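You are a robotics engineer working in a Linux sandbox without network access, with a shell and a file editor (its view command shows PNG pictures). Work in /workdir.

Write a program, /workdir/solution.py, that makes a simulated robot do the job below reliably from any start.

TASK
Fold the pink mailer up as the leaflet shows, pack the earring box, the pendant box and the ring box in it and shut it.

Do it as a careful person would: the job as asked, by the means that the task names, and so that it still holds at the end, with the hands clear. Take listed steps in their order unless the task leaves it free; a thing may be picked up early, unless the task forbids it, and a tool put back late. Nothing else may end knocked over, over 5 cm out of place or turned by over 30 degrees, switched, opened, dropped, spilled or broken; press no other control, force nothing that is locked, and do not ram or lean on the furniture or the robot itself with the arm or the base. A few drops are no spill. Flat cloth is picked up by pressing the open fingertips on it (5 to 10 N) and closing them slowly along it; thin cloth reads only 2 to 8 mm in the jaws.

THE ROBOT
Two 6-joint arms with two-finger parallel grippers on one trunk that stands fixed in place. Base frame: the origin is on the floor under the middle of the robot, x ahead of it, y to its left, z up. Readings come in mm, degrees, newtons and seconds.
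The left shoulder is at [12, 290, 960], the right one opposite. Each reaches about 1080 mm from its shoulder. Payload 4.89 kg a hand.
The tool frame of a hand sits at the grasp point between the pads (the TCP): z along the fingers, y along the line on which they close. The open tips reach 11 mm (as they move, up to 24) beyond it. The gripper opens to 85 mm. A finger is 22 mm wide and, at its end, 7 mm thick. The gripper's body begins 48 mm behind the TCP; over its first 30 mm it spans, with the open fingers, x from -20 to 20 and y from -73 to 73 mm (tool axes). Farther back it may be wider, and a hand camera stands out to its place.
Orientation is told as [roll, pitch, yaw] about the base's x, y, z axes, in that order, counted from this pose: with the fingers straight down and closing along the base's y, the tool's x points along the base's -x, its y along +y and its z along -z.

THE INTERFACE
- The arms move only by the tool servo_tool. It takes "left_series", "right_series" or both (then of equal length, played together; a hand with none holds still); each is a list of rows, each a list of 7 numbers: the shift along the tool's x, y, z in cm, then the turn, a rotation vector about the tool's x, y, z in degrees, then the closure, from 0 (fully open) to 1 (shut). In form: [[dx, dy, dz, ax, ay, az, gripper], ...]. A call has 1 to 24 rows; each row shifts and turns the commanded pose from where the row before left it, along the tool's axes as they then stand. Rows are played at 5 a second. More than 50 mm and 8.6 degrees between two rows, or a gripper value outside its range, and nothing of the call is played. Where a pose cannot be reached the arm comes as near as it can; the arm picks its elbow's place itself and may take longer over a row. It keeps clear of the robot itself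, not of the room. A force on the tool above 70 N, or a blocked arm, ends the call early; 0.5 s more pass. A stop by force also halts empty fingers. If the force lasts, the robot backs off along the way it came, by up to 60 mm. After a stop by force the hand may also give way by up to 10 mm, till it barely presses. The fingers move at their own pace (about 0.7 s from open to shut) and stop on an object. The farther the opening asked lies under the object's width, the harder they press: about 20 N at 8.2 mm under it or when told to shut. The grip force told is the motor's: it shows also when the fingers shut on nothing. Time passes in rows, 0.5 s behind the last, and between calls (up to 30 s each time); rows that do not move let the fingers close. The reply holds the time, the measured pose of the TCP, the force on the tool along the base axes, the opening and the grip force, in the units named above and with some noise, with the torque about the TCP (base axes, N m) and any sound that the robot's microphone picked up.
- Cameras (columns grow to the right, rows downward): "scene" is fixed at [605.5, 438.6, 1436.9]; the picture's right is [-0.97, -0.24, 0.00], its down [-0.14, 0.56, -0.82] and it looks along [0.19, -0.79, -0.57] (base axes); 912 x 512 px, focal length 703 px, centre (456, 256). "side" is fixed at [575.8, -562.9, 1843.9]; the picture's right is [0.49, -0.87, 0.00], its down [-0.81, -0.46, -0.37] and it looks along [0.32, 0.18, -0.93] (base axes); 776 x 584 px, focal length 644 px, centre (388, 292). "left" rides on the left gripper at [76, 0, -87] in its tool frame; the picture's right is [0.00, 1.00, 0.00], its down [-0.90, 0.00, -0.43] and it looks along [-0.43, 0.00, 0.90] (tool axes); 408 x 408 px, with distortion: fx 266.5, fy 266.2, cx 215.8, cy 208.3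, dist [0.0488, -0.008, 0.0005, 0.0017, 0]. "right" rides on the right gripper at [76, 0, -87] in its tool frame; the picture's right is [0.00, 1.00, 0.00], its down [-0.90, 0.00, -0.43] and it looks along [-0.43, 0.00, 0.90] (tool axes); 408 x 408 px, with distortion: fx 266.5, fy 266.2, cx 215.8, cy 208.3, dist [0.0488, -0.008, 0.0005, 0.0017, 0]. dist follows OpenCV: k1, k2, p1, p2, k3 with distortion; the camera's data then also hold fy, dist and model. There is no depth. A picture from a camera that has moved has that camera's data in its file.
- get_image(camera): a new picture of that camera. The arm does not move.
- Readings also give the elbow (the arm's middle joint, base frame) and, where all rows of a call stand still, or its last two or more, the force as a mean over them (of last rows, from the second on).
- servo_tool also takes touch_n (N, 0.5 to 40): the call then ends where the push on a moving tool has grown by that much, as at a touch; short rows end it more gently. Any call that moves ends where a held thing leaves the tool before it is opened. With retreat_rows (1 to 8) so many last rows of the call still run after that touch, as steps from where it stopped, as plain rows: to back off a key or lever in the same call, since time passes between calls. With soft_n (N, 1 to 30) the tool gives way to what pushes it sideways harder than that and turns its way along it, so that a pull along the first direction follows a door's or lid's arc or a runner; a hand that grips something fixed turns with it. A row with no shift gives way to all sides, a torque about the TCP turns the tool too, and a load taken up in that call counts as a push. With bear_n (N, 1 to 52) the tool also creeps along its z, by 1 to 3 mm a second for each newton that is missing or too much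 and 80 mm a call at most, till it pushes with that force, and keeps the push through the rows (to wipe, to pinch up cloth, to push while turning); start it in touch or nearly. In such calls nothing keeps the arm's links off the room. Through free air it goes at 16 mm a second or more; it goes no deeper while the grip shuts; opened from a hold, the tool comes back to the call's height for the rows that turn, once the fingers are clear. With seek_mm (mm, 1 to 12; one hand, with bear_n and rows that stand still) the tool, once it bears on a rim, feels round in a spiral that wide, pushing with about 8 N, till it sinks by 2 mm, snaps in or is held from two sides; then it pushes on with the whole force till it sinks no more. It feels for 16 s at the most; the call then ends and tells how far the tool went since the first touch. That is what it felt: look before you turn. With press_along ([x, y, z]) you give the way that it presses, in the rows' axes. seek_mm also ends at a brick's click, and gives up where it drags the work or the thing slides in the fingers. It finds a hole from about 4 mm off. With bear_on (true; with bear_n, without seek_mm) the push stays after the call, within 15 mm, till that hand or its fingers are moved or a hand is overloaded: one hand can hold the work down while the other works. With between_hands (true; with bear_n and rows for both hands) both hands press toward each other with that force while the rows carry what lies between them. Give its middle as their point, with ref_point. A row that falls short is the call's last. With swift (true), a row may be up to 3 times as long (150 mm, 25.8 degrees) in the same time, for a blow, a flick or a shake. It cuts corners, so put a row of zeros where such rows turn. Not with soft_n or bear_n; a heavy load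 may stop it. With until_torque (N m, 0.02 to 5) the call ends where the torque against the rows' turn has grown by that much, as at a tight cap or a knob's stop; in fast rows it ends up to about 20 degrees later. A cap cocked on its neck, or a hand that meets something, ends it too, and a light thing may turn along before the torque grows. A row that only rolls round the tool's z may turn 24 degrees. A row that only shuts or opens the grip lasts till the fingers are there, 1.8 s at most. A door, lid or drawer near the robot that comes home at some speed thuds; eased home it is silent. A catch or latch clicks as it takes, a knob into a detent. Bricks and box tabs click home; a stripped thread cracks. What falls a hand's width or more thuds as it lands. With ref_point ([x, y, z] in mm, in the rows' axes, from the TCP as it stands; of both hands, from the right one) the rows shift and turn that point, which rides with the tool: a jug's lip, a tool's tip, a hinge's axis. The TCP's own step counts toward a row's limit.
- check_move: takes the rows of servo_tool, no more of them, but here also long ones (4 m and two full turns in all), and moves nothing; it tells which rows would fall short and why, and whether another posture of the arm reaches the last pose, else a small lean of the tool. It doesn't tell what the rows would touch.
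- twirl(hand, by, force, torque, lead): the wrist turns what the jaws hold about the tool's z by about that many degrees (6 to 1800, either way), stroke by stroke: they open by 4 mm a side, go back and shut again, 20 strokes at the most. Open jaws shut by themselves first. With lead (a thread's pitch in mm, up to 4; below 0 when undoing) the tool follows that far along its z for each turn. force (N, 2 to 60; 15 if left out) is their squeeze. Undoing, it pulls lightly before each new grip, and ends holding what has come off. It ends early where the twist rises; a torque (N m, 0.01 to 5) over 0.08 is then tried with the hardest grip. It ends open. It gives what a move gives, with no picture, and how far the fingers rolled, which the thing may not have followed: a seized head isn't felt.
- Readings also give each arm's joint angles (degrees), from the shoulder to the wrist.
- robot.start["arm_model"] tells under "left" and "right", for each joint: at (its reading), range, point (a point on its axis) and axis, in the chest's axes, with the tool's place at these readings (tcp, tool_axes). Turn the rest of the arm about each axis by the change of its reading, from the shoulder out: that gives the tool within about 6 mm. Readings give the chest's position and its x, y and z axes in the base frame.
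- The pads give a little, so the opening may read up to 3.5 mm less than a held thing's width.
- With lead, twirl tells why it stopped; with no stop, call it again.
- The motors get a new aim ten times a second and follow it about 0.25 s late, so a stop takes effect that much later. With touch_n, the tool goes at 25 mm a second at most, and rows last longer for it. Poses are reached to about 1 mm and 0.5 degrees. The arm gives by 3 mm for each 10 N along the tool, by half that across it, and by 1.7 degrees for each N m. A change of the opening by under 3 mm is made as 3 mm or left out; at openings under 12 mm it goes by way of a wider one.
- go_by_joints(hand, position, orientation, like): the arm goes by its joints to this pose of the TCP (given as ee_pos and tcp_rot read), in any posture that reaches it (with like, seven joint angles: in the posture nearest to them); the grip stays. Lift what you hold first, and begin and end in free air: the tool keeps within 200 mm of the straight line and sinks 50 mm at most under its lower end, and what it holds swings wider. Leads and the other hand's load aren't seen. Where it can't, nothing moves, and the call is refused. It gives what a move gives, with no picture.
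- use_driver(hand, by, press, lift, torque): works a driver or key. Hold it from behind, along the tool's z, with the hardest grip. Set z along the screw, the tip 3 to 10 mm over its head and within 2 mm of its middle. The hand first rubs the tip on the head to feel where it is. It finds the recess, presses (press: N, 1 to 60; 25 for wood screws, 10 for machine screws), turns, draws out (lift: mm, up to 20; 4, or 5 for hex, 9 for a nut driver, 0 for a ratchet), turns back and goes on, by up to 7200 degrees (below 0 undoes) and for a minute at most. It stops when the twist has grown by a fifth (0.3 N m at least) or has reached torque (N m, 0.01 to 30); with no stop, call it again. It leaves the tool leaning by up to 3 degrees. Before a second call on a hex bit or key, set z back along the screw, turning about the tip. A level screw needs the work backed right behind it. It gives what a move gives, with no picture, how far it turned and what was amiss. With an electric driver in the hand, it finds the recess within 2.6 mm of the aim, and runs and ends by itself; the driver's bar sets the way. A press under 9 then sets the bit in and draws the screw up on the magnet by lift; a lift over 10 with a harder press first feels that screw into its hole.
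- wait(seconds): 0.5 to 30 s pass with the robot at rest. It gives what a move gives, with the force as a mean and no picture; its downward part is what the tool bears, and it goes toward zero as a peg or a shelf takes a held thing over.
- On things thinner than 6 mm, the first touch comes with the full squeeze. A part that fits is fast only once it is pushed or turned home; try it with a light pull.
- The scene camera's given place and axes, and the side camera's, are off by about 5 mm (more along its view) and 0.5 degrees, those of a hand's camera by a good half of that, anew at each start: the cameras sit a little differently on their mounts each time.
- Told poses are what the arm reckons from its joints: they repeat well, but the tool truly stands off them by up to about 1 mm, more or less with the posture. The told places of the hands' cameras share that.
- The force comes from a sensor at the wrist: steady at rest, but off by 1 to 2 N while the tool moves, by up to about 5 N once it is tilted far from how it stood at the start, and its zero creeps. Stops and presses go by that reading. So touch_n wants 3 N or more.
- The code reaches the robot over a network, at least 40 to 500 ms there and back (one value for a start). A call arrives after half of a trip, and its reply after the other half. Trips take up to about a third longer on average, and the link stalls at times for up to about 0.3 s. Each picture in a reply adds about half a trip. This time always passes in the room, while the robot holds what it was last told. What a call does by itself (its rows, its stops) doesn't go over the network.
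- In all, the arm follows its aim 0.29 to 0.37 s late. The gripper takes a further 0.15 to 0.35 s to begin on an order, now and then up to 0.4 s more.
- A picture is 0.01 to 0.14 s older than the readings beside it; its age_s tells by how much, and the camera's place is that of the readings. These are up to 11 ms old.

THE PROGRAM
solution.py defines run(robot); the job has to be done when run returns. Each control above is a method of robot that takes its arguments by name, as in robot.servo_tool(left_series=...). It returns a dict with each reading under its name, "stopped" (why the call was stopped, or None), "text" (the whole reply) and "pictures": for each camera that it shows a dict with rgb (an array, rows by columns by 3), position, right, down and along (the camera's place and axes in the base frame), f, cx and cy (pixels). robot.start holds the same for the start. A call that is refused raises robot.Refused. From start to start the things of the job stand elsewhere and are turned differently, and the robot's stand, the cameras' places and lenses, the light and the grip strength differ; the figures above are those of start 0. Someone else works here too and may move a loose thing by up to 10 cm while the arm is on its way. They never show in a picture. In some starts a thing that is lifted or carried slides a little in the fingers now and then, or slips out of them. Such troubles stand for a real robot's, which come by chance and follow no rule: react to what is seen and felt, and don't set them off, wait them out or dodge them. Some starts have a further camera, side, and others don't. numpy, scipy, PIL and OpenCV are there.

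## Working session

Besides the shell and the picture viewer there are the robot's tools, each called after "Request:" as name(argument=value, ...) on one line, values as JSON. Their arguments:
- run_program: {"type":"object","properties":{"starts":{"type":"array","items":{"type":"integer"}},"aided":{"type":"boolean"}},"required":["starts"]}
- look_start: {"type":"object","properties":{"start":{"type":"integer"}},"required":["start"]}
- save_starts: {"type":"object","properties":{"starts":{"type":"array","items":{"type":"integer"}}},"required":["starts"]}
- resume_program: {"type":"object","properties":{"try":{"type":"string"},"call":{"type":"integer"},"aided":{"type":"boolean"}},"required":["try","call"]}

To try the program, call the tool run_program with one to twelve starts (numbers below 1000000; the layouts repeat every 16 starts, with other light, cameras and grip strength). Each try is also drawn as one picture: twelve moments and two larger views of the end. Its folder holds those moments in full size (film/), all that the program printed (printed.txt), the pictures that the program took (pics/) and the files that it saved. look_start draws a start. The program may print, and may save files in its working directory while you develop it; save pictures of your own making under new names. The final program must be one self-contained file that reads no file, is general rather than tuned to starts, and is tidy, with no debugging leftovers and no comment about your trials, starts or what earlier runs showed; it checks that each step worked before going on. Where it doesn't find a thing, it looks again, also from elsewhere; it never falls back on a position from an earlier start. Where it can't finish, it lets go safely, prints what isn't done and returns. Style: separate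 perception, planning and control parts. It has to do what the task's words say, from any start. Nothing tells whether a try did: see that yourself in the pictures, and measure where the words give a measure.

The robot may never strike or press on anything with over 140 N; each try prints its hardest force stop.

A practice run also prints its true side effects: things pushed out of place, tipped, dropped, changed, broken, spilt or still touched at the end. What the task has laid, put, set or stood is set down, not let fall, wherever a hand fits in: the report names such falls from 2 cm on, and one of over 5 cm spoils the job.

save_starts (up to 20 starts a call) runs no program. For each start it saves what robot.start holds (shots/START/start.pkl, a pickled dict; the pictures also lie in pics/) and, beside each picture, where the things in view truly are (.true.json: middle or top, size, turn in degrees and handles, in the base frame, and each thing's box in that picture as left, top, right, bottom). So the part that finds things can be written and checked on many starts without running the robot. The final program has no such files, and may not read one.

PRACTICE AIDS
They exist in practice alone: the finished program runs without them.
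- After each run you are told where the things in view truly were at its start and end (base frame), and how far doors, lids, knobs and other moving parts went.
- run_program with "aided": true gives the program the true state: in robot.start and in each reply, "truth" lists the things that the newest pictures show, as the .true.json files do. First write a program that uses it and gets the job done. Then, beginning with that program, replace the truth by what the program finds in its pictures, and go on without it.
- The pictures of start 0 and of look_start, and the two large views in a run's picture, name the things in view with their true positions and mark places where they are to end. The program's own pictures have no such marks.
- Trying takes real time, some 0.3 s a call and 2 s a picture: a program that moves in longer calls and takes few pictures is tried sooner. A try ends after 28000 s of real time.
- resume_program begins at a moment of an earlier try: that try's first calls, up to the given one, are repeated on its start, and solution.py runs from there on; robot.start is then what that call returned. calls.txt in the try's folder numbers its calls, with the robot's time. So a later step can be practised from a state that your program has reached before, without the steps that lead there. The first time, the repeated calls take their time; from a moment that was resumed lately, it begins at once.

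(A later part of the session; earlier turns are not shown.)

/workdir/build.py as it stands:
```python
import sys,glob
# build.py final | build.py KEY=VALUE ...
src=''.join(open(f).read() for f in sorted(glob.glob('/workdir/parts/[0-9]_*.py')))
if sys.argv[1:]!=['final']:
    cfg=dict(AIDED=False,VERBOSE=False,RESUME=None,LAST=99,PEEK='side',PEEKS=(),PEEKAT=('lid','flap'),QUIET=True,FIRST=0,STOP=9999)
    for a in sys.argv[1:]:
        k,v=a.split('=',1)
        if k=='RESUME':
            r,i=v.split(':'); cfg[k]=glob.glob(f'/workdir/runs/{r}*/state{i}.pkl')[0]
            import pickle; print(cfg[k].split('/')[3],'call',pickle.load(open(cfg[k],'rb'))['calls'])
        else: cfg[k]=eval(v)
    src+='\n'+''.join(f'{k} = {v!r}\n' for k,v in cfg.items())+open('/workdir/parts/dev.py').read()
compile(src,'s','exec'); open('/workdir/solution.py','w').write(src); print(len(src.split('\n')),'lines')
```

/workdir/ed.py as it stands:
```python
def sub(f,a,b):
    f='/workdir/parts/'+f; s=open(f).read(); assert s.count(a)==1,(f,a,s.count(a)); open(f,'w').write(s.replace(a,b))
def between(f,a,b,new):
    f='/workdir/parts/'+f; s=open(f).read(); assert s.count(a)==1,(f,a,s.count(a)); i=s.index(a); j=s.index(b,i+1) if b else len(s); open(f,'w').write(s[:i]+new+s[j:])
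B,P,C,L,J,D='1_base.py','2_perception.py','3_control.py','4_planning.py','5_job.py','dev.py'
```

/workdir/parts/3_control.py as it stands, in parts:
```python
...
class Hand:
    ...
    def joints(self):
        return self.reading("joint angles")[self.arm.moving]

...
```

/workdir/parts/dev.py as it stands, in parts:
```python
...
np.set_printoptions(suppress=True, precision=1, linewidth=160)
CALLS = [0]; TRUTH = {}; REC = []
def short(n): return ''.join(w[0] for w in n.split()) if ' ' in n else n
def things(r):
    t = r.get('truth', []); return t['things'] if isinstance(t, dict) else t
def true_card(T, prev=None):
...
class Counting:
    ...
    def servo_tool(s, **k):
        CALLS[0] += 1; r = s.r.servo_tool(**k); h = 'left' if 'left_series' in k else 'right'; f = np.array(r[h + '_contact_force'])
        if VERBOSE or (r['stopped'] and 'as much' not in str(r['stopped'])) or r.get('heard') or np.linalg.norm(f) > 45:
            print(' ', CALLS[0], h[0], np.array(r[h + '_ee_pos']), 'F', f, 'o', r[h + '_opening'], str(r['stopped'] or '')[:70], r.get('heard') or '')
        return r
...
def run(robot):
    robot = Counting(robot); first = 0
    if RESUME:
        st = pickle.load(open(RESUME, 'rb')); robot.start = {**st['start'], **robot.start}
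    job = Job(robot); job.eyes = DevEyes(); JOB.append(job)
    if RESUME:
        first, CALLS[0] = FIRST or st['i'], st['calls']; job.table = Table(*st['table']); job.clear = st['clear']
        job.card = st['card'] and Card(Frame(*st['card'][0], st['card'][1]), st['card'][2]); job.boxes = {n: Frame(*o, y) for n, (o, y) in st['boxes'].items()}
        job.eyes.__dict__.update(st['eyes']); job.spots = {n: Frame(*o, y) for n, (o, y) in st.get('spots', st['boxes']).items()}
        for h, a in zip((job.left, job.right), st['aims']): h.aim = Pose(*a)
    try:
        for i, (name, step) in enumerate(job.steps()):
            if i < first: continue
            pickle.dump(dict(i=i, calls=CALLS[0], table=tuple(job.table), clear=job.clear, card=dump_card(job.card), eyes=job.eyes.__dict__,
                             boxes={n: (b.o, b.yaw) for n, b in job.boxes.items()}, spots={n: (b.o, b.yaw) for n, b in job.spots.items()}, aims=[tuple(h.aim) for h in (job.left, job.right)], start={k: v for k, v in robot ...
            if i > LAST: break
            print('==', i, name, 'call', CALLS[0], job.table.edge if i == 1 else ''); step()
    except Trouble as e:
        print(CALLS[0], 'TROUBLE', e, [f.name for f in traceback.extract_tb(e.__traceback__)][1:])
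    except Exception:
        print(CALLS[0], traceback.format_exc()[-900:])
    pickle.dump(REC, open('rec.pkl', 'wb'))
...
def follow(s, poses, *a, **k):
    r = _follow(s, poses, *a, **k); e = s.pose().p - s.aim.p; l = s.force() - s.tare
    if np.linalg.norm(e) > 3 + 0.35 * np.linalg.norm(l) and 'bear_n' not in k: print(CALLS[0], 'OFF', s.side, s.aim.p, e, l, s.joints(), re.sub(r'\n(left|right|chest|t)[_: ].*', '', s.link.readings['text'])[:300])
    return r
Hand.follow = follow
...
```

Request:
resume_program(try="064_start1", call=214, aided=true)

```text
start 1: the program ran to its end; ended at 591 s after 60 calls; force stops 0; side effects: none; picture: runs/069_start1/film.png
truly, at the start (base frame, mm): pink mailer middle [758.0, -342.0, 741.0], turned -85.0 degrees; earring box middle [636.0, -87.0, 750.0], turned 158.0 degrees; pink mailer inside top [762.0, -341.0, 743.0], turned -85.0 degrees; pendant box middle [651.0, -187.0, 749.0], turned 51.0 degrees; ring box middle [899.0, -168.0, 752.0], turned 45.0 degrees; polish jar middle [705.0, 15.0, 760.0], turned -90.0 degrees; cleaner bottle middle [705.0, -42.0, 773.0], turned -90.0 degrees; wax stick middle [763.0, 15.0, 763.0], turned -90.0 degrees; dusting brush middle [815.0, 15.0, 772.0], turned -90.0 degrees; ear back tin middle [767.0, -42.0, 760.0], turned -90.0 degrees; yellow cloth middle [831.0, 178.0, 756.0], its own corners [[731.0, 209.0, 752.0], [751.0, 140.0, 752.0], [916.0, 164.0, 741.0], [904.0, 260.0, 741.0]], 29% lying open; buffing block middle [843.0, -42.0, 758.0], turned -90.0 degrees; pink mailer front wall middle [686.0, -348.0, 741.0], turned to 0.0 degrees (shut 90.0, open 0.0); pink mailer right front ear middle [695.0, -448.0, 741.0], turned to -0.0 degrees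 (shut 90.0, open 0.0); pink mailer left front ear middle [679.0, -247.0, 741.0], turned to -0.0 degrees (shut 90.0, open 0.0); pink mailer left inner wall middle [745.0, -181.0, 741.0], turned to 0.0 degrees (shut 90.0, open 0.0)
truly, at the end (base frame, mm): pink mailer middle [654.0, -339.0, 742.0], turned -89.0 degrees; earring box middle [821.0, -745.0, 750.0], turned 180.0 degrees; pink mailer inside top [658.0, -339.0, 743.0], turned -89.0 degrees; pendant box middle [651.0, -745.0, 749.0], turned 90.0 degrees; ring box middle [734.0, -744.0, 752.0], turned 0.0 degrees; pink mailer tuck flap middle [689.0, -339.0, 893.0], turned to 66.4 degrees (shut 90.0, open 0.0); pink mailer right lid wing middle [707.0, -428.0, 838.0], turned to -0.5 degrees (shut 90.0, open 0.0); pink mailer right wall top middle [655.0, -420.0, 789.0], turned to 95.0 degrees (shut 90.0, open 0.0); pink mailer lid middle [706.0, -339.0, 837.0], turned to -1.2 degrees (shut 90.0, open 0.0); pink mailer right front ear middle [627.0, -420.0, 764.0], turned to 89.4 degrees (shut 90.0, open 0.0); pink mailer right outer wall middle [655.0, -423.0, 766.0], turned to 89.4 degrees (shut 90.0, open 0.0); pink mailer right inner wall middle [655.0, -416.0, 766.0], turned to 84.1 degrees (shut 90.0, open 0.0); pink mailer right back ear middle [684.0, -419.0, 764.0], turned to 89.4 degrees (shut 90.0, open 0.0); pink mailer front wall middle [605.0, -340.0, 765.0], turned to 89.2 degrees (shut 90.0, open 0.0); pink mailer back wall middle [704.0, -339.0, 766.0], turned to 89.2 degrees (shut 90.0, open 0.0); pink mailer left lid wing middle [704.0, -250.0, 838.0], turned to 0.1 degrees (shut 90.0, open 0.0)
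truly, parts that move: pink mailer front wall turns from 90 (shut) to 0 (open) degrees: 0 at the start, 0 to 89.2 on the way, 89.2 at the end; pink mailer right front ear turns from 90 (shut) to 0 (open) degrees: -0 at the start, -0 to 90 on the way, 89.4 at the end; pink mailer left front ear turns from 90 (shut) to 0 (open) degrees: -0 at the start, -0 to 89.7 on the way, 89.4 at the end; pink mailer left inner wall turns from 90 (shut) to 0 (open) degrees: 0 at the start, 0 to 109.8 on the way, 86.3 at the end; pink mailer right inner wall turns from 90 (shut) to 0 (open) degrees: 1.2 at the start, 1.1 to 109.9 on the way, 84.1 at the end; pink mailer right wall top turns from 90 (shut) to 0 (open) degrees: 1.2 at the start, 1.1 to 98.9 on the way, 95 at the end; pink mailer right outer wall turns from 90 (shut) to 0 (open) degrees: 40.5 at the start, 39 to 90.5 on the way, 89.4 at the end; pink mailer right back ear turns from 90 (shut) to 0 (open) degrees: 88.8 at the start, 81 to 90 on the way, 89.4 at the end
7 l [ 651.4 -258.7  824.8] F [-0.1  0.8  0.2] o 0.0  
  238 l [ 651.5 -259.9  816.3] F [-1.6  0.5 14.5] o 0.0  click
238 OFF left [ 651.7 -258.7  808. ] [-0.2 -1.2  8.3] [-2.2 -0.4 14.8] [ 44.1  61.9  49.6 126.7 103.7  41.4] t: 521.8
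heard: click
  239 l [ 651.9 -259.1  827.5] F [ 0.4  0.7 -0.6] o 0.0  
239 OFF left [ 652.6 -259.9  832. ] [-0.7  0.8 -4.5] [-0.2 -0.2 -0.3] [ 44.   61.3  49.  125.1 103.7  41.3] t: 522.7
  240 l [ 622.4 -219.2  887.8] F [ 0.2  0.7 -0.8] o 0.0  
  241 l [ 520.1  219.8 1000.9] F [ 0.2  0.2 -0.3] o 0.0  
  242 r [ 646.6 -424.1  797.9] F [-0.4  0.6  2.1] o 25.4  
  243 r [ 621.8 -443.9  853.4] F [ 0.8 -0.3 -0.3] o 23.8 stopped in row 3 (right hand): the held thing left the tool; the comma 
  244 r [ 621.2 -443.8  897.5] F [ 0.  -0.7 -0.9] o 23.8  
  245 r [ 645.7 -335.8  963.1] F [-0.7 -0.1  1.2] o 85.0  
  247 r [ 605.3 -466.6  994.6] F [-0.1  0.1  1.1] o 85.0  
248 card 0.80 [ 653. -340.] -90.0 t0 err [-0.4  0.7] 0.3 bw=87(87) fw=88(88) rbe=81(90) rfe=83(91) row=39(47)
  249 r [ 609.  -469.6  994.8] F [-0.1  0.   1. ] o 85.0  
  250 l [ 624.1 -259.8  826.7] F [0.5 1.  0.4] o 26.1  
  251 l [ 635.2 -259.2  788.2] F [-0.3  1.   0.1] o 26.1  
  252 l [ 635.2 -259.2  788.2] F [-0.1  1.   0.3] o 9.8  
  253 l [ 635.2 -259.2  788.2] F [-0.1  1.7  3.7] o 9.8  
  254 r [ 649.7 -567.5  896.1] F [-0.4  0.5  1.4] o 40.6  
  255 r [ 651.3 -526.6  785.5] F [-0.3 -0.4  1.4] o 40.6  
  256 r [ 650.2 -409.7  783.3] F [ 0.6 -2.2  5.6] o 28.1  
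  257 r [ 649.8 -410.8  774.6] F [-0.2  0.4  3.3] o 27.3  
  258 r [ 649.3 -417.6  776.2] F [ 0.8 -1.2  0.7] o 15.6  
  259 r [ 649.3 -419.5  777.1] F [ 0.6 -1.1 -1. ] o 9.4  
  260 r [ 649.3 -419.8  775.3] F [-1.3 -0.4  7.4] o 9.4  
  261 r [ 648.7 -417.4  822.8] F [ 0.1 -0.4  0.3] o 26.5  
  262 r [ 655.9 -416.4  826. ] F [ 0.3 -0.1  0.1] o 0.0  
  263 r [ 656.  -416.1  815.8] F [-2.1  0.5 19.2] o 0.0  click
  264 r [ 656.2 -417.1  827.9] F [ 1.1 -0.3  0.6] o 0.0  
  265 r [ 626.6 -456.8  888.2] F [ 0.4 -0.4  0.5] o 0.0  
  266 r [ 609.4 -469.2  994.7] F [0.6 0.1 0.7] o 85.0  
  267 l [ 635.2 -260.   788.1] F [0.4 1.4 0.2] o 26.5  
  268 l [ 615.4 -260.1  846.1] F [ 0.2  0.6 -0.3] o 26.5  
  269 l [ 595.  -190.   886.9] F [ 0.7  0.7 -0.1] o 26.5  
  270 l [ 521.3  220.  1000.4] F [ 0.1  0.3 -0.3] o 0.0  
  271 r [ 649.9 -339.   963.8] F [0.1 0.  0.8] o 85.0  
  273 r [ 609.  -469.4  994.4] F [-0.4  0.2  0.6] o 85.0  
274 card 0.85 [ 654. -339.] -89.0 t0 err [0.6 0.4] -0.1 bw=89(89) fw=89(88) row=89(88)
```

```bash
cd /workdir; head -28 runs/069_start1/printed.txt | cut -c1-170; python3 build.py LAST=99
```

```text
== 6 rolling the side walls over call 214 
  215 r [ 651.4 -418.1  834.9] F [ 0.4 -0.1  0.2] o 85.0  
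  216 r [ 652.3 -417.6  811.5] F [ 0.4 -0.4  1.1] o 85.0  
  217 r [ 653.1 -417.5  805.5] F [-0.3 -0.5  1.6] o 85.0 stopped in row 1 (right hand): the force on the tool changed by as muc 
  218 r [ 647.3 -418.1  800.9] F [ 0.5 -0.7  6.5] o 87.4  
  219 r [ 647.6 -418.3  803.9] F [-0.5  0.5  7.3] o 76.0  
  220 r [ 647.8 -418.5  806.1] F [-0.3 -1.4  8.4] o 63.6  
  221 r [ 647.7 -418.2  805.5] F [ 0.  -0.5  8.9] o 52.6  
  222 r [ 647.5 -418.1  804.2] F [ 0.5 -0.5  8.7] o 43.7  
  223 r [ 647.4 -418.   802.8] F [-0.2 -0.4  9.6] o 35.5  
  224 r [ 647.5 -418.4  800.4] F [ 0.2 -0.8  8.3] o 27.7  
  225 r [ 646.9 -418.1  799.1] F [ 0.2 -0.3 10.9] o 26.1  
  226 r [ 648.2 -418.5  798.1] F [ 0.1 -0.2 12.1] o 26.5  
  227 r [ 647.4 -418.   797. ] F [ 0.4 -0.5 12.6] o 26.9  
228 card 0.80 [ 649. -337.] -91.0 t0 err [-1.4 -0.3] 0.2 bw=87(86) fw=87(87) lid=-6(0) row=40(47)
  229 l [ 647.7 -108.5  896.2] F [ 0.6  0.9 -0.3] o 40.2  
  230 l [ 647.5 -148.6  785.1] F [ 0.7  1.6 -0.7] o 40.2  
  231 l [ 645.3 -266.5  780.7] F [-0.3 -0.4 -0.3] o 27.7  
  232 l [ 645.2 -264.8  775.2] F [ 0.9 -0.9  3.6] o 27.7  
  233 l [ 645.1 -258.   776.1] F [0.1 1.7 2.5] o 16.0  
  234 l [ 645.1 -255.8  776.9] F [-0.5  3.  -0.4] o 9.8  
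  235 l [ 645.  -255.7  776.5] F [-0.4  3.2  7.5] o 9.4  
  236 l [ 645.3 -257.3  821.5] F [ 0.1  0.8 -0.1] o 26.5  
  237 l [ 651.4 -258.7  824.8] F [-0.1  0.8  0.2] o 0.0  
  238 l [ 651.5 -259.9  816.3] F [-1.6  0.5 14.5] o 0.0  click
238 OFF left [ 651.7 -258.7  808. ] [-0.2 -1.2  8.3] [-2.2 -0.4 14.8] [ 44.1  61.9  49.6 126.7 103.7  41.4] t: 521.8
heard: click
  239 l [ 651.9 -259.1  827.5] F [ 0.4  0.7 -0.6] o 0.0  
1835 lines
```

```bash
cd /workdir; cat > t.py <<'E'
from ed import *
sub(D,"CALLS = [0]; TRUTH = {}; REC = []","""CALLS = [0]; TRUTH = {}; REC = []
import builtins
LOG = open('log.txt', 'w')
def print(*a): builtins.print(*a, file=LOG, flush=True)""")
sub(D,"""        print(CALLS[0], 'TROUBLE', e, [f.name for f in traceback.extract_tb(e.__traceback__)][1:])""","""        print(CALLS[0], 'TROUBLE', e, [f.name for f in traceback.extract_tb(e.__traceback__)][1:]); builtins.print(CALLS[0], 'TROUBLE', e)""")
sub(D,"""        print(CALLS[0], traceback.format_exc()[-900:])""","""        print(CALLS[0], traceback.format_exc()[-900:]); builtins.print('CRASH')""")
sub(D,"print(' ', CALLS[0], h[0], np.array(r[h + '_ee_pos']), 'F', f, 'o', r[h + '_opening'], str(r['stopped'] or '')[:70], r.get('heard') or '')",
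      "print(' ', CALLS[0], h[0], np.array(r[h + '_ee_pos']), 'F', f, 'o', r[h + '_opening'], re.sub(r'stopped in |\\(\\w+ hand\\): the ', '', str(r['stopped'] or ''))[:30], r.get('heard') or '')")
sub(D,"if np.linalg.norm(e) > 3 + 0.35 * np.linalg.norm(l) and 'bear_n' not in k: print(CALLS[0], 'OFF', s.side, s.aim.p, e, l, s.joints(), re.sub(r'\\n(left|right|chest|t)[_: ].*', '', s.link.readings['text'])[:300])",
      "if np.linalg.norm(e) > 13 + 0.35 * np.linalg.norm(l) and 'bear_n' not in k: print(CALLS[0], 'OFF', s.side, s.aim.p, e, l, s.joints())")
E
python3 t.py; python3 build.py LAST=99
```

```text
1838 lines
```

Request:
run_program(starts=[3,11,15,6,4,7], aided=true)

```text
start 3: the program ran to its end; ended at 143 s after 71 calls; force stops 0; side effects: none; picture: runs/070_start3/film.png
truly, at the start (base frame, mm): pink mailer middle [835.0, -423.0, 741.0], turned -65.0 degrees; earring box middle [717.0, -172.0, 750.0], turned 71.0 degrees; pink mailer inside top [839.0, -421.0, 743.0], turned -65.0 degrees; pendant box middle [936.0, -184.0, 749.0], turned 172.0 degrees; ring box middle [854.0, -213.0, 752.0], turned 134.0 degrees; polish jar middle [755.0, -35.0, 760.0], turned -90.0 degrees; cleaner bottle middle [755.0, -92.0, 773.0], turned -90.0 degrees; wax stick middle [813.0, -35.0, 763.0], turned -90.0 degrees; ear back tin middle [817.0, -92.0, 760.0], turned -90.0 degrees; pink mailer left front ear middle [728.0, -361.0, 741.0], turned to -0.0 degrees (shut 90.0, open 0.0); pink mailer front wall middle [769.0, -453.0, 741.0], turned to 0.0 degrees (shut 90.0, open 0.0); dusting brush middle [865.0, -35.0, 772.0], turned -90.0 degrees; pink mailer right front ear middle [813.0, -544.0, 741.0], turned to -0.0 degrees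 (shut 90.0, open 0.0); pink mailer left outer wall middle [790.0, -325.0, 741.0], turned to -0.0 degrees (shut 90.0, open 0.0); pink mailer left wall top middle [778.0, -300.0, 741.0], turned to -0.0 degrees (shut 90.0, open 0.0); pink mailer left inner wall middle [767.0, -276.0, 741.0], turned to 0.0 degrees (shut 90.0, open 0.0)
truly, at the end (base frame, mm): pink mailer middle [835.0, -423.0, 742.0], turned -65.0 degrees; earring box middle [702.0, -660.0, 750.0], turned 90.0 degrees; pink mailer inside top [839.0, -421.0, 743.0], turned -65.0 degrees; pendant box middle [786.0, -745.0, 749.0], turned 91.0 degrees; ring box middle [701.0, -744.0, 752.0], turned 90.0 degrees; pink mailer back wall middle [902.0, -392.0, 742.0], turned to 0.0 degrees (shut 90.0, open 0.0); pink mailer front wall middle [769.0, -453.0, 742.0], turned to -0.0 degrees (shut 90.0, open 0.0); pink mailer left outer wall middle [790.0, -325.0, 742.0], turned to 0.0 degrees (shut 90.0, open 0.0); pink mailer right outer wall middle [880.0, -520.0, 742.0], turned to 0.0 degrees (shut 90.0, open 0.0); pink mailer left back ear middle [858.0, -301.0, 742.0], turned to 0.0 degrees (shut 90.0, open 0.0); pink mailer right back ear middle [943.0, -484.0, 742.0], turned to 0.0 degrees (shut 90.0, open 0.0); pink mailer lid middle [966.0, -362.0, 742.0], turned to -0.0 degrees (shut 90.0, open 0.0); pink mailer left wall top middle [778.0, -300.0, 742.0], turned to -0.0 degrees (shut 90.0, open 0.0); pink mailer left front ear middle [728.0, -361.0, 742.0], turned to 0.0 degrees (shut 90.0, open 0.0); pink mailer right front ear middle [813.0, -544.0, 742.0], turned to 0.0 degrees (shut 90.0, open 0.0); pink mailer right wall top middle [892.0, -545.0, 742.0], turned to -0.0 degrees (shut 90.0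, open 0.0)
truly, parts that move: pink mailer left front ear turns from 90 (shut) to 0 (open) degrees: -0 at the start, -0 to -0 on the way, 0 at the end; pink mailer front wall turns from 90 (shut) to 0 (open) degrees: 0 at the start, 0 to 0 on the way, -0 at the end; pink mailer right front ear turns from 90 (shut) to 0 (open) degrees: -0 at the start, -0 to -0 on the way, 0 at the end; pink mailer left outer wall turns from 90 (shut) to 0 (open) degrees: -0 at the start, -0 to -0 on the way, 0 at the end; pink mailer left wall top turns from 90 (shut) to 0 (open) degrees: -0 at the start, -0 to -0 on the way, -0 at the end; pink mailer left inner wall turns from 90 (shut) to 0 (open) degrees: 0 at the start, 0 to 0 on the way, -0 at the end; pink mailer right outer wall turns from 90 (shut) to 0 (open) degrees: -0 at the start, -0 to -0 on the way, 0 at the end; pink mailer right wall top turns from 90 (shut) to 0 (open) degrees: -0 at the start, -0 to -0 on the way, -0 at the end
CRASH

start 11: the program ran to its end; ended at 940 s after 467 calls; force stops 0; side effects: none; picture: runs/070_start11/film.png
truly, at the start (base frame, mm): pink mailer middle [766.0, -498.0, 741.0], turned -97.0 degrees; earring box middle [728.0, -214.0, 750.0], turned -16.0 degrees; pink mailer inside top [770.0, -498.0, 743.0], turned -97.0 degrees; pendant box middle [920.0, -274.0, 749.0], turned -124.0 degrees; ring box middle [683.0, -298.0, 752.0], turned -28.0 degrees; polish jar middle [755.0, -85.0, 760.0], turned -90.0 degrees; cleaner bottle middle [755.0, -142.0, 773.0], turned -90.0 degrees; wax stick middle [813.0, -85.0, 763.0], turned -90.0 degrees; ear back tin middle [817.0, -142.0, 760.0], turned -90.0 degrees; dusting brush middle [865.0,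 -85.0, 772.0], turned -90.0 degrees; pink mailer right front ear middle [684.0, -589.0, 741.0], turned to -0.0 degrees (shut 90.0, open 0.0); pink mailer front wall middle [694.0, -489.0, 741.0], turned to 0.0 degrees (shut 90.0, open 0.0); yellow cloth middle [881.0, 78.0, 756.0], its own corners [[781.0, 109.0, 752.0], [801.0, 40.0, 752.0], [966.0, 64.0, 741.0], [954.0, 160.0, 741.0]], 29% lying open; buffing block middle [893.0, -142.0, 758.0], turned -90.0 degrees
truly, at the end (base frame, mm): pink mailer middle [700.0, -339.0, 741.0], turned -91.0 degrees; earring box middle [700.0, -380.0, 753.0], turned -2.0 degrees; pink mailer inside top [704.0, -339.0, 743.0], turned -91.0 degrees; pendant box middle [702.0, -291.0, 752.0], turned -91.0 degrees; ring box middle [702.0, -333.0, 755.0], turned -1.0 degrees; pink mailer right wall top middle [698.0, -419.0, 789.0], turned to 92.6 degrees (shut 90.0, open 0.0); pink mailer right lid wing middle [699.0, -410.0, 770.0], turned to 92.0 degrees (shut 90.0, open 0.0); pink mailer right front ear middle [670.0, -418.0, 764.0], turned to 89.4 degrees (shut 90.0, open 0.0); pink mailer right outer wall middle [698.0, -422.0, 766.0], turned to 89.4 degrees (shut 90.0, open 0.0); pink mailer right inner wall middle [698.0, -415.0, 766.0], turned to 86.5 degrees (shut 90.0, open 0.0); pink mailer right back ear middle [726.0, -419.0, 764.0], turned to 89.4 degrees (shut 90.0, open 0.0); pink mailer lid middle [700.0, -339.0, 787.0], turned to 91.5 degrees (shut 90.0, open 0.0); pink mailer front wall middle [650.0, -338.0, 765.0], turned to 89.2 degrees (shut 90.0, open 0.0); pink mailer tuck flap middle [653.0, -338.0, 764.0], turned to 88.0 degrees (shut 90.0, open 0.0); pink mailer back wall middle [748.0, -340.0, 766.0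], turned to 91.3 degrees (shut 90.0, open 0.0); pink mailer left wall top middle [701.0, -258.0, 790.0], turned to 88.5 degrees (shut 90.0, open 0.0)
truly, parts that move: pink mailer right front ear turns from 90 (shut) to 0 (open) degrees: -0 at the start, -0 to 167.7 on the way, 89.4 at the end; pink mailer front wall turns from 90 (shut) to 0 (open) degrees: 0 at the start, 0 to 89.6 on the way, 89.2 at the end; pink mailer right wall top turns from 90 (shut) to 0 (open) degrees: -0 at the start, -0 to 98.3 on the way, 92.6 at the end; pink mailer right inner wall turns from 90 (shut) to 0 (open) degrees: 0 at the start, 0 to 109.6 on the way, 86.5 at the end; pink mailer right outer wall turns from 90 (shut) to 0 (open) degrees: -0 at the start, -0.2 to 90.4 on the way, 89.4 at the end; pink mailer right back ear turns from 90 (shut) to 0 (open) degrees: 0 at the start, 0 to 167.3 on the way, 89.4 at the end; pink mailer back wall turns from 90 (shut) to 0 (open) degrees: -0 at the start, -0.1 to 91.6 on the way, 91.3 at the end; pink mailer right lid wing turns from 90 (shut) to 0 (open) degrees: 0 at the start, -0.6 to 168.1 on the way, 92 at the end

start 15: the program ran to its end; ended at 129 s after 57 calls; force stops 0; side effects: none; picture: runs/070_start15/film.png
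truly, at the start (base frame, mm): pink mailer middle [822.0, -468.0, 741.0], turned -78.0 degrees; earring box middle [765.0, -229.0, 750.0], turned 81.0 degrees; pink mailer inside top [826.0, -468.0, 743.0], turned -78.0 degrees; pendant box middle [652.0, -259.0, 749.0], turned 36.0 degrees; ring box middle [845.0, -223.0, 752.0], turned -31.0 degrees; polish jar middle [705.0, -85.0, 760.0], turned -90.0 degrees; cleaner bottle middle [705.0, -142.0, 773.0], turned -90.0 degrees; wax stick middle [763.0, -85.0, 763.0], turned -90.0 degrees; ear back tin middle [767.0, -142.0, 760.0], turned -90.0 degrees; dusting brush middle [815.0, -85.0, 772.0], turned -90.0 degrees; yellow cloth middle [831.0, 78.0, 756.0], its own corners [[731.0, 109.0, 752.0], [751.0, 40.0, 752.0], [916.0, 64.0, 741.0], [904.0, 160.0, 741.0]], 29% lying open; buffing block middle [843.0, -142.0, 758.0], turned -90.0 degrees; pink mailer left inner wall middle [788.0, -311.0, 741.0], turned to 0.0 degrees (shut 90.0, open 0.0)
truly, at the end (base frame, mm): pink mailer middle [822.0, -468.0, 742.0], turned -78.0 degrees; earring box middle [735.0, -744.0, 750.0], turned 90.0 degrees; pink mailer inside top [826.0, -468.0, 743.0], turned -78.0 degrees; pendant box middle [651.0, -745.0, 749.0], turned 90.0 degrees; ring box middle [821.0, -744.0, 752.0], turned 0.0 degrees; pink mailer back wall middle [894.0, -453.0, 742.0], turned to 0.0 degrees (shut 90.0, open 0.0); pink mailer front wall middle [751.0, -484.0, 742.0], turned to 0.0 degrees (shut 90.0, open 0.0); pink mailer right outer wall middle [845.0, -573.0, 742.0], turned to 0.0 degrees (shut 90.0, open 0.0); pink mailer left outer wall middle [799.0, -363.0, 742.0], turned to 0.0 degrees (shut 90.0, open 0.0); pink mailer right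 back ear middle [914.0, -552.0, 742.0], turned to 0.0 degrees (shut 90.0, open 0.0); pink mailer left back ear middle [871.0, -355.0, 742.0], turned to 0.0 degrees (shut 90.0, open 0.0); pink mailer lid middle [963.0, -437.0, 742.0], turned to -0.0 degrees (shut 90.0, open 0.0); pink mailer right front ear middle [774.0, -582.0, 742.0], turned to 0.0 degrees (shut 90.0, open 0.0); pink mailer left front ear middle [731.0, -385.0, 742.0], turned to 0.0 degrees (shut 90.0, open 0.0); pink mailer right wall top middle [851.0, -600.0, 742.0], turned to -0.0 degrees (shut 90.0, open 0.0); pink mailer left wall top middle [793.0, -337.0, 742.0], turned to -0.0 degrees (shut 90.0, open 0.0)
truly, parts that move: pink mailer left inner wall turns from 90 (shut) to 0 (open) degrees: 0 at the start, 0 to 0 on the way, -0 at the end; pink mailer right front ear turns from 90 (shut) to 0 (open) degrees: -0 at the start, -0 to -0 on the way, 0 at the end; pink mailer right wall top turns from 90 (shut) to 0 (open) degrees: -0 at the start, -0 to -0 on the way, -0 at the end; pink mailer right inner wall turns from 90 (shut) to 0 (open) degrees: 0 at the start, 0 to 0 on the way, -0 at the end; pink mailer right outer wall turns from 90 (shut) to 0 (open) degrees: -0 at the start, -0 to -0 on the way, 0 at the end; pink mailer front wall turns from 90 (shut) to 0 (open) degrees: 0 at the start, 0 to 0 on the way, 0 at the end; pink mailer right back ear turns from 90 (shut) to 0 (open) degrees: 0 at the start, 0 to 0 on the way, 0 at the end; pink mailer left front ear turns from 90 (shut) to 0 (open) degrees: -0 at the start, -0 to -0 on the way, 0 at the end
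CRASH

start 6: the program ran to its end; ended at 909 s after 434 calls; force stops 0; side effects: none; picture: runs/070_start6/film.png
truly, at the start (base frame, mm): pink mailer middle [774.0, -379.0, 741.0], turned 44.0 degrees; earring box middle [732.0, -103.0, 750.0], turned 159.0 degrees; pink mailer inside top [772.0, -377.0, 743.0], turned 44.0 degrees; pendant box middle [810.0, -152.0, 749.0], turned 11.0 degrees; ring box middle [965.0, -228.0, 752.0], turned -118.0 degrees; polish jar middle [705.0, 15.0, 760.0], turned -90.0 degrees; cleaner bottle middle [705.0, -42.0, 773.0], turned -90.0 degrees; wax stick middle [763.0, 15.0, 763.0], turned -90.0 degrees; pink mailer left inner wall middle [658.0, -492.0, 741.0], turned to 0.0 degrees (shut 90.0, open 0.0); pink mailer left lid wing middle [609.0, -337.0, 741.0], turned to 0.0 degrees (shut 90.0, open 0.0); pink mailer left back ear middle [652.0, -398.0, 741.0], turned to 0.0 degrees (shut 90.0, open 0.0); pink mailer left wall top middle [678.0, -473.0, 741.0], turned to -0.0 degrees (shut 90.0, open 0.0); ear back tin middle [767.0, -42.0, 760.0], turned -90.0 degrees; dusting brush middle [815.0, 15.0, 772.0], turned -90.0 degrees; pink mailer left outer wall middle [697.0, -454.0, 741.0], turned to -0.0 degrees (shut 90.0, open 0.0); yellow cloth middle [831.0, 178.0, 756.0], its own corners [[731.0, 209.0, 752.0], [751.0, 140.0, 752.0], [916.0, 164.0, 741.0], [904.0, 260.0, 741.0]], 29% lying open
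truly, at the end (base frame, mm): pink mailer middle [660.0, -335.0, 741.0], turned -92.0 degrees; earring box middle [660.0, -376.0, 753.0], turned 177.0 degrees; pink mailer inside top [664.0, -335.0, 743.0], turned -92.0 degrees; pendant box middle [663.0, -286.0, 752.0], turned 88.0 degrees; ring box middle [660.0, -329.0, 755.0], turned -93.0 degrees; pink mailer right wall top middle [657.0, -415.0, 789.0], turned to 92.7 degrees (shut 90.0, open 0.0); pink mailer right lid wing middle [658.0, -406.0, 770.0], turned to 94.5 degrees (shut 90.0, open 0.0); pink mailer right front ear middle [628.0, -414.0, 764.0], turned to 89.4 degrees (shut 90.0, open 0.0); pink mailer right outer wall middle [657.0, -419.0, 766.0], turned to 89.4 degrees (shut 90.0, open 0.0); pink mailer right inner wall middle [657.0, -412.0, 766.0], turned to 86.5 degrees (shut 90.0, open 0.0); pink mailer right back ear middle [684.0, -416.0, 764.0], turned to 89.4 degrees (shut 90.0, open 0.0); pink mailer lid middle [660.0, -335.0, 787.0], turned to 91.5 degrees (shut 90.0, open 0.0); pink mailer front wall middle [611.0, -333.0, 765.0], turned to 89.2 degrees (shut 90.0, open 0.0); pink mailer tuck flap middle [614.0, -334.0, 764.0], turned to 88.0 degrees (shut 90.0, open 0.0); pink mailer back wall middle [708.0, -337.0, 766.0], turned to 91.3 degrees (shut 90.0, open 0.0); pink mailer left wall top middle [663.0, -255.0, 790.0], turned to 89.1 degrees (shut 90.0, open 0.0)
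truly, parts that move: pink mailer left inner wall turns from 90 (shut) to 0 (open) degrees: 0 at the start, -0.1 to 110.1 on the way, 90.1 at the end; pink mailer left lid wing turns from 90 (shut) to 0 (open) degrees: 0 at the start, 0 to 167.5 on the way, 91.9 at the end; pink mailer left back ear turns from 90 (shut) to 0 (open) degrees: 0 at the start, 0 to 168.6 on the way, 89.4 at the end; pink mailer left wall top turns from 90 (shut) to 0 (open) degrees: -0 at the start, -0.1 to 97.8 on the way, 89.1 at the end; pink mailer left outer wall turns from 90 (shut) to 0 (open) degrees: -0 at the start, -0.2 to 90.4 on the way, 89.4 at the end; pink mailer left front ear turns from 90 (shut) to 0 (open) degrees: -0 at the start, -0 to 169.7 on the way, 89.4 at the end; pink mailer front wall turns from 90 (shut) to 0 (open) degrees: 0 at the start, 0 to 89.6 on the way, 89.2 at the end; pink mailer back wall turns from 90 (shut) to 0 (open) degrees: -0 at the start, -0.2 to 91.6 on the way, 91.3 at the end

start 4: the program ran to its end; ended at 122 s after 59 calls; force stops 0; side effects: none; picture: runs/070_start4/film.png
truly, at the start (base frame, mm): pink mailer middle [773.0, -451.0, 741.0], turned -76.0 degrees; earring box middle [722.0, -195.0, 750.0], turned 131.0 degrees; pink mailer inside top [776.0, -450.0, 743.0], turned -76.0 degrees; pendant box middle [881.0, -188.0, 749.0], turned 50.0 degrees; ring box middle [887.0, -279.0, 752.0], turned -158.0 degrees; cleaner bottle middle [705.0, -92.0, 773.0], turned -90.0 degrees; polish jar middle [705.0, -35.0, 760.0], turned -90.0 degrees; wax stick middle [763.0, -35.0, 763.0], turned -90.0 degrees; ear back tin middle [767.0, -92.0, 760.0], turned -90.0 degrees; pink mailer front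 wall middle [702.0, -469.0, 741.0], turned to 0.0 degrees (shut 90.0, open 0.0); dusting brush middle [815.0, -35.0, 772.0], turned -90.0 degrees; pink mailer left front ear middle [678.0, -371.0, 741.0], turned to -0.0 degrees (shut 90.0, open 0.0); pink mailer right front ear middle [728.0, -566.0, 741.0], turned to -0.0 degrees (shut 90.0, open 0.0); buffing block middle [843.0, -92.0, 758.0], turned -90.0 degrees; yellow cloth middle [831.0, 128.0, 756.0], its own corners [[731.0, 159.0, 752.0], [751.0, 90.0, 752.0], [916.0, 114.0, 741.0], [904.0, 210.0, 741.0]], 29% lying open
truly, at the end (base frame, mm): pink mailer middle [773.0, -451.0, 742.0], turned -76.0 degrees; earring box middle [737.0, -744.0, 750.0], turned 90.0 degrees; pink mailer inside top [776.0, -450.0, 743.0], turned -76.0 degrees; pendant box middle [819.0, -744.0, 749.0], turned 90.0 degrees; ring box middle [650.0, -745.0, 752.0], turned -180.0 degrees; pink mailer back wall middle [844.0, -433.0, 742.0], turned to 0.0 degrees (shut 90.0, open 0.0); pink mailer front wall middle [702.0, -469.0, 742.0], turned to -0.0 degrees (shut 90.0, open 0.0); pink mailer right outer wall middle [799.0, -555.0, 742.0], turned to 0.0 degrees (shut 90.0, open 0.0); pink mailer left outer wall middle [746.0, -347.0, 742.0], turned to 0.0 degrees (shut 90.0, open 0.0); pink mailer right back ear middle [867.0, -531.0, 742.0], turned to 0.0 degrees (shut 90.0, open 0.0); pink mailer left back ear middle [817.0, -336.0, 742.0], turned to 0.0 degrees (shut 90.0, open 0.0); pink mailer lid middle [913.0, -416.0, 742.0], turned to -0.0 degrees (shut 90.0, open 0.0); pink mailer right wall top middle [806.0, -582.0, 742.0], turned to -0.0 degrees (shut 90.0, open 0.0); pink mailer right front ear middle [728.0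, -566.0, 742.0], turned to 0.0 degrees (shut 90.0, open 0.0); pink mailer left front ear middle [678.0, -371.0, 742.0], turned to 0.0 degrees (shut 90.0, open 0.0); pink mailer left wall top middle [740.0, -320.0, 742.0], turned to -0.0 degrees (shut 90.0, open 0.0)
truly, parts that move: pink mailer front wall turns from 90 (shut) to 0 (open) degrees: 0 at the start, 0 to 0 on the way, -0 at the end; pink mailer left front ear turns from 90 (shut) to 0 (open) degrees: -0 at the start, -0 to -0 on the way, 0 at the end; pink mailer right front ear turns from 90 (shut) to 0 (open) degrees: -0 at the start, -0 to -0 on the way, 0 at the end; pink mailer right inner wall turns from 90 (shut) to 0 (open) degrees: 0 at the start, 0 to 0 on the way, -0 at the end; pink mailer right wall top turns from 90 (shut) to 0 (open) degrees: -0 at the start, -0 to -0 on the way, -0 at the end; pink mailer right outer wall turns from 90 (shut) to 0 (open) degrees: -0 at the start, -0 to -0 on the way, 0 at the end; pink mailer right back ear turns from 90 (shut) to 0 (open) degrees: 0 at the start, 0 to 0 on the way, 0 at the end; pink mailer back wall turns from 90 (shut) to 0 (open) degrees: -0 at the start, -0 to -0 on the way, 0 at the end
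CRASH

start 7: the program ran to its end; ended at 89 s after 47 calls; force stops 0; side effects: none; picture: runs/070_start7/film.png
truly, at the start (base frame, mm): pink mailer middle [828.0, -386.0, 741.0], turned -177.0 degrees; earring box middle [735.0, -179.0, 750.0], turned -172.0 degrees; pink mailer inside top [828.0, -390.0, 743.0], turned -177.0 degrees; pendant box middle [852.0, -209.0, 749.0], turned -119.0 degrees; ring box middle [939.0, -151.0, 752.0], turned -13.0 degrees; pink mailer right inner wall middle [667.0, -395.0, 741.0], turned to -0.0 degrees (shut 90.0, open 0.0); pink mailer right back ear middle [731.0, -463.0, 741.0], turned to 0.0 degrees (shut 90.0, open 0.0); pink mailer right wall top middle [693.0, -393.0, 741.0], turned to -0.0 degrees (shut 90.0, open 0.0); pink mailer right outer wall middle [720.0, -392.0, 741.0], turned to -0.0 degrees (shut 90.0, open 0.0); pink mailer right lid wing middle [746.0, -536.0, 741.0], turned to 0.0 degrees (shut 90.0, open 0.0); pink mailer right front ear middle [723.0, -320.0, 741.0], turned to -0.0 degrees (shut 90.0, open 0.0); pink mailer back wall middle [832.0, -459.0, 741.0], turned to -0.0 degrees (shut 90.0, open 0.0); pink mailer lid middle [835.0, -531.0, 741.0], turned to -0.0 degrees (shut 90.0, open 0.0); pink mailer tuck flap middle [839.0, -598.0, 741.0], turned to -0.0 degrees (shut 90.0, open 0.0); pink mailer front wall middle [824.0, -314.0, 741.0], turned to 0.0 degrees (shut 90.0, open 0.0); polish jar middle [755.0, -35.0, 760.0], turned -90.0 degrees
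truly, at the end (base frame, mm): pink mailer middle [828.0, -386.0, 742.0], turned -177.0 degrees; earring box middle [788.0, -746.0, 750.0], turned -180.0 degrees; pink mailer inside top [828.0, -390.0, 743.0], turned -177.0 degrees; pendant box middle [699.0, -745.0, 749.0], turned -91.0 degrees; ring box middle [939.0, -151.0, 752.0], turned -13.0 degrees; buffing block middle [893.0, -92.0, 758.0], turned -90.0 degrees; ear back tin middle [817.0, -92.0, 760.0], turned -90.0 degrees; dusting brush middle [865.0, -35.0, 772.0], turned -90.0 degrees; wax stick middle [813.0, -35.0, 763.0], turned -90.0 degrees; cleaner bottle middle [755.0, -92.0, 773.0], turned -90.0 degrees; pink mailer left front ear middle [925.0, -310.0, 742.0], turned to 0.0 degrees (shut 90.0, open 0.0); polish jar middle [755.0, -35.0, 760.0], turned -90.0 degrees; pink mailer front wall middle [824.0, -314.0, 742.0], turned to 0.0 degrees (shut 90.0, open 0.0); teal t-shirt middle [1113.0, -211.0, 772.0], its own corners (two of the hem, then the upper outer ends) [[1034.0, -215.0, 741.0], [1106.0, -207.0, 741.0], [1162.0, -309.0, 741.0], [1058.0, -134.0, 741.0]], the middle of its top edge [1197.0, -234.0, 745.0], 21% lying open; pink mailer left outer wall middle [935.0, -381.0, 742.0], turned to 0.0 degrees (shut 90.0, open 0.0); folded teal t-shirt middle [1085.0, 18.0, 771.0], turned -89.0 degrees
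truly, parts that move: pink mailer right inner wall turns from 90 (shut) to 0 (open) degrees: -0 at the start, -0 to -0 on the way, -0 at the end; pink mailer right back ear turns from 90 (shut) to 0 (open) degrees: 0 at the start, 0 to 0 on the way, 0 at the end; pink mailer right wall top turns from 90 (shut) to 0 (open) degrees: -0 at the start, -0 to -0 on the way, -0 at the end; pink mailer right outer wall turns from 90 (shut) to 0 (open) degrees: -0 at the start, -0 to -0 on the way, 0 at the end; pink mailer right lid wing turns from 90 (shut) to 0 (open) degrees: 0 at the start, 0 to 0 on the way, -0 at the end; pink mailer right front ear turns from 90 (shut) to 0 (open) degrees: -0 at the start, -0 to -0 on the way, 0 at the end; pink mailer back wall turns from 90 (shut) to 0 (open) degrees: -0 at the start, -0 to -0 on the way, 0 at the end; pink mailer lid turns from 90 (shut) to 0 (open) degrees: -0 at the start, -0 to -0 on the way, -0 at the end
47 TROUBLE the right hand cannot reach [ 939. -152.  870.]
```

```bash
cd /workdir; for s in 3 15 4 7; do echo "## $s"; tail -7 runs/070_start$s/log.txt | cut -c1-200; done; grep -v "^  " runs/070_start11/log.txt | cut -c1-170 | tail -32
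```

```text
## 3
    self.look_at_card(self.card.moved(mover(goal)))
                                      ~~~~~^^^^^^
  File "solution.py", line 1412, in slide
    way = hand.best_roll(slide_ways(route, self.table)[0])
                         ~~~~~~~~~~~~~~~~~~~~~~~~~~~~~^^^
IndexError: list index out of range

## 15
    self.look_at_card(self.card.moved(mover(goal)))
                                      ~~~~~^^^^^^
  File "solution.py", line 1412, in slide
    way = hand.best_roll(slide_ways(route, self.table)[0])
                         ~~~~~~~~~~~~~~~~~~~~~~~~~~~~~^^^
IndexError: list index out of range

## 4
    self.look_at_card(self.card.moved(mover(goal)))
                                      ~~~~~^^^^^^
  File "solution.py", line 1412, in slide
    way = hand.best_roll(slide_ways(route, self.table)[0])
                         ~~~~~~~~~~~~~~~~~~~~~~~~~~~~~^^^
IndexError: list index out of range

## 7
== 0 finding the things call 0 
19 calib z 740.5 [-0.6  0.4 -1.9] [-0.07, -0.1, -0.14] [ 828. -386.] -177.0 t0 err [-0.1  0.1] -0.1 
19 earr 0.59 [ 735.8 -178.8] (array([0.8, 0.2]), 0.0) 0
== 1 clearing the boxes away call 19 646.0
34 earr 0.57 [ 735.2 -178.2] (array([0.2, 0.8]), 0.0) 0
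47 TROUBLE the right hand cannot reach [ 939. -152.  870.] ['park_boxes', 'park_box', 'take_box', 'travel', 'travel', 'follow', 'follow', 'check']
158 card 0.92 [ 850. -345.] 91.0 t0 err [0.1 1.2] 0.1 
167 card 0.98 [ 708. -386.] 25.0 t0 err [-0.9 -0.3] 0.5 
174 card 0.98 [ 708. -387.] 25.0 t0 err [-0.3 -0.2] 0.4 
188 OFF left [ 714.  -311.6  858.3] [ -1.1   1.9 -13.2] [ 1.  -0.3 -0.4] [ 34.9  66.6  43.2 137.9  68.1 -34.6]
191 card 0.95 [ 709. -387.] 25.0 t0 err [-0.5 -0.1] 0.1 lbe=88(89) lfe=88(90) low=42(44)
== 5 raising the back and front wall call 191 
200 card 0.94 [ 700. -336.] -90.0 t0 err [ 0.7 -1. ] 0.4 
207 card 0.89 [ 700. -337.] -90.0 t0 err [-0.6 -0.7] 0.2 
220 card 0.85 [ 697. -337.] -92.0 t0 err [ 0.6 -0.3] 0.2 bw=35(35)
228 card 0.84 [ 698. -338.] -92.0 t0 err [-0.5 -0.9] 0.1 
242 card 0.86 [ 700. -337.] -91.0 t0 err [ 0.7 -1.3] -0.4 fw=41(41)
== 6 rolling the side walls over call 242 
257 card 0.82 [ 699. -337.] -91.0 t0 err [-0.4  0.3] -0.2 bw=81(81) fw=81(83)
259 card 0.85 [ 699. -337.] -91.0 t0 err [-0.3 -0.2] -0.2 bw=83(83) fw=83(85)
263 card 0.83 [ 699. -337.] -91.0 t0 err [-0.4  0.2] -0.2 bw=84(84) fw=86(87)
287 card 0.78 [ 703. -340.] -91.0 t0 err [-0.1  0.1] 0.1 bw=86(86) fw=87(121) rbe=81(88) rfe=81(88)
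314 card 0.86 [ 703. -340.] -91.0 t0 err [ 0.9 -0.1] 0.0 bw=89(89) fw=89(88) row=89(88)
== 7 folding the wings call 314 
335 card 0.86 [ 703. -341.] -91.0 t0 err [0.2 0.6] -0.0 rw=92(92)
354 card 0.85 [ 703. -341.] -91.0 t0 err [0.7 0.3] -0.0 lw=92(93)
== 8 packing the boxes call 354 
356 card 0.94 [ 703. -341.] -91.0 t0 err [0.6 0.4] -0.0 
374 card 0.95 [ 703. -341.] -91.0 t0 err [0.8 0.9] -0.1  | earr [10.  2.] 0
381 card 0.94 [ 703. -341.] -91.0 t0 err [0.7 0.7] 0.0  | earr [43.  3.] 0
397 card 0.94 [ 703. -341.] -91.0 t0 err [0.7 0.5] -0.1  | earr [43.  3.] 0 | pend [-31.   2.] 0
404 card 0.96 [ 703. -341.] -91.0 t0 err [0.7 0.9] -0.1  | earr [43.  3.] 0 | pend [-48.   2.] -1
418 card 0.94 [ 703. -341.] -91.0 t0 err [0.5 0.7] -0.1  | earr [43.  3.] 0 | pend [-48.   2.] -1 | ring [-6.  3.] 0
430 card 0.94 [ 702. -340.] -91.0 t0 err [0.7 0.7] -0.1  | earr [41.  2.] 0 | pend [-45.   2.] -1 | ring [-5.  3.] -1
442 card 0.96 [ 701. -338.] -91.0 t0 err [0.5 0.3] -0.2  | earr [40.  2.] -1 | pend [-44.   2.] -1 | ring [-5.  2.] -1
== 9 shutting the lid call 442 
446 card 0.87 [ 701. -338.] -91.0 t0 err [ 0.9 -0.1] -0.1 lid=-1(-2) | earr [40.  2.] -1 | pend [-44.   2.] -1 | ring [-5.  2.] -1
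467 card 0.92 [ 700. -339.] -91.0 t0 err [ 0.3 -0.5] 0.1 lid=92(115) | earr [41.  1.] -1 | pend [-48.   1.] 0 | ring [-6.  2.] 0
```

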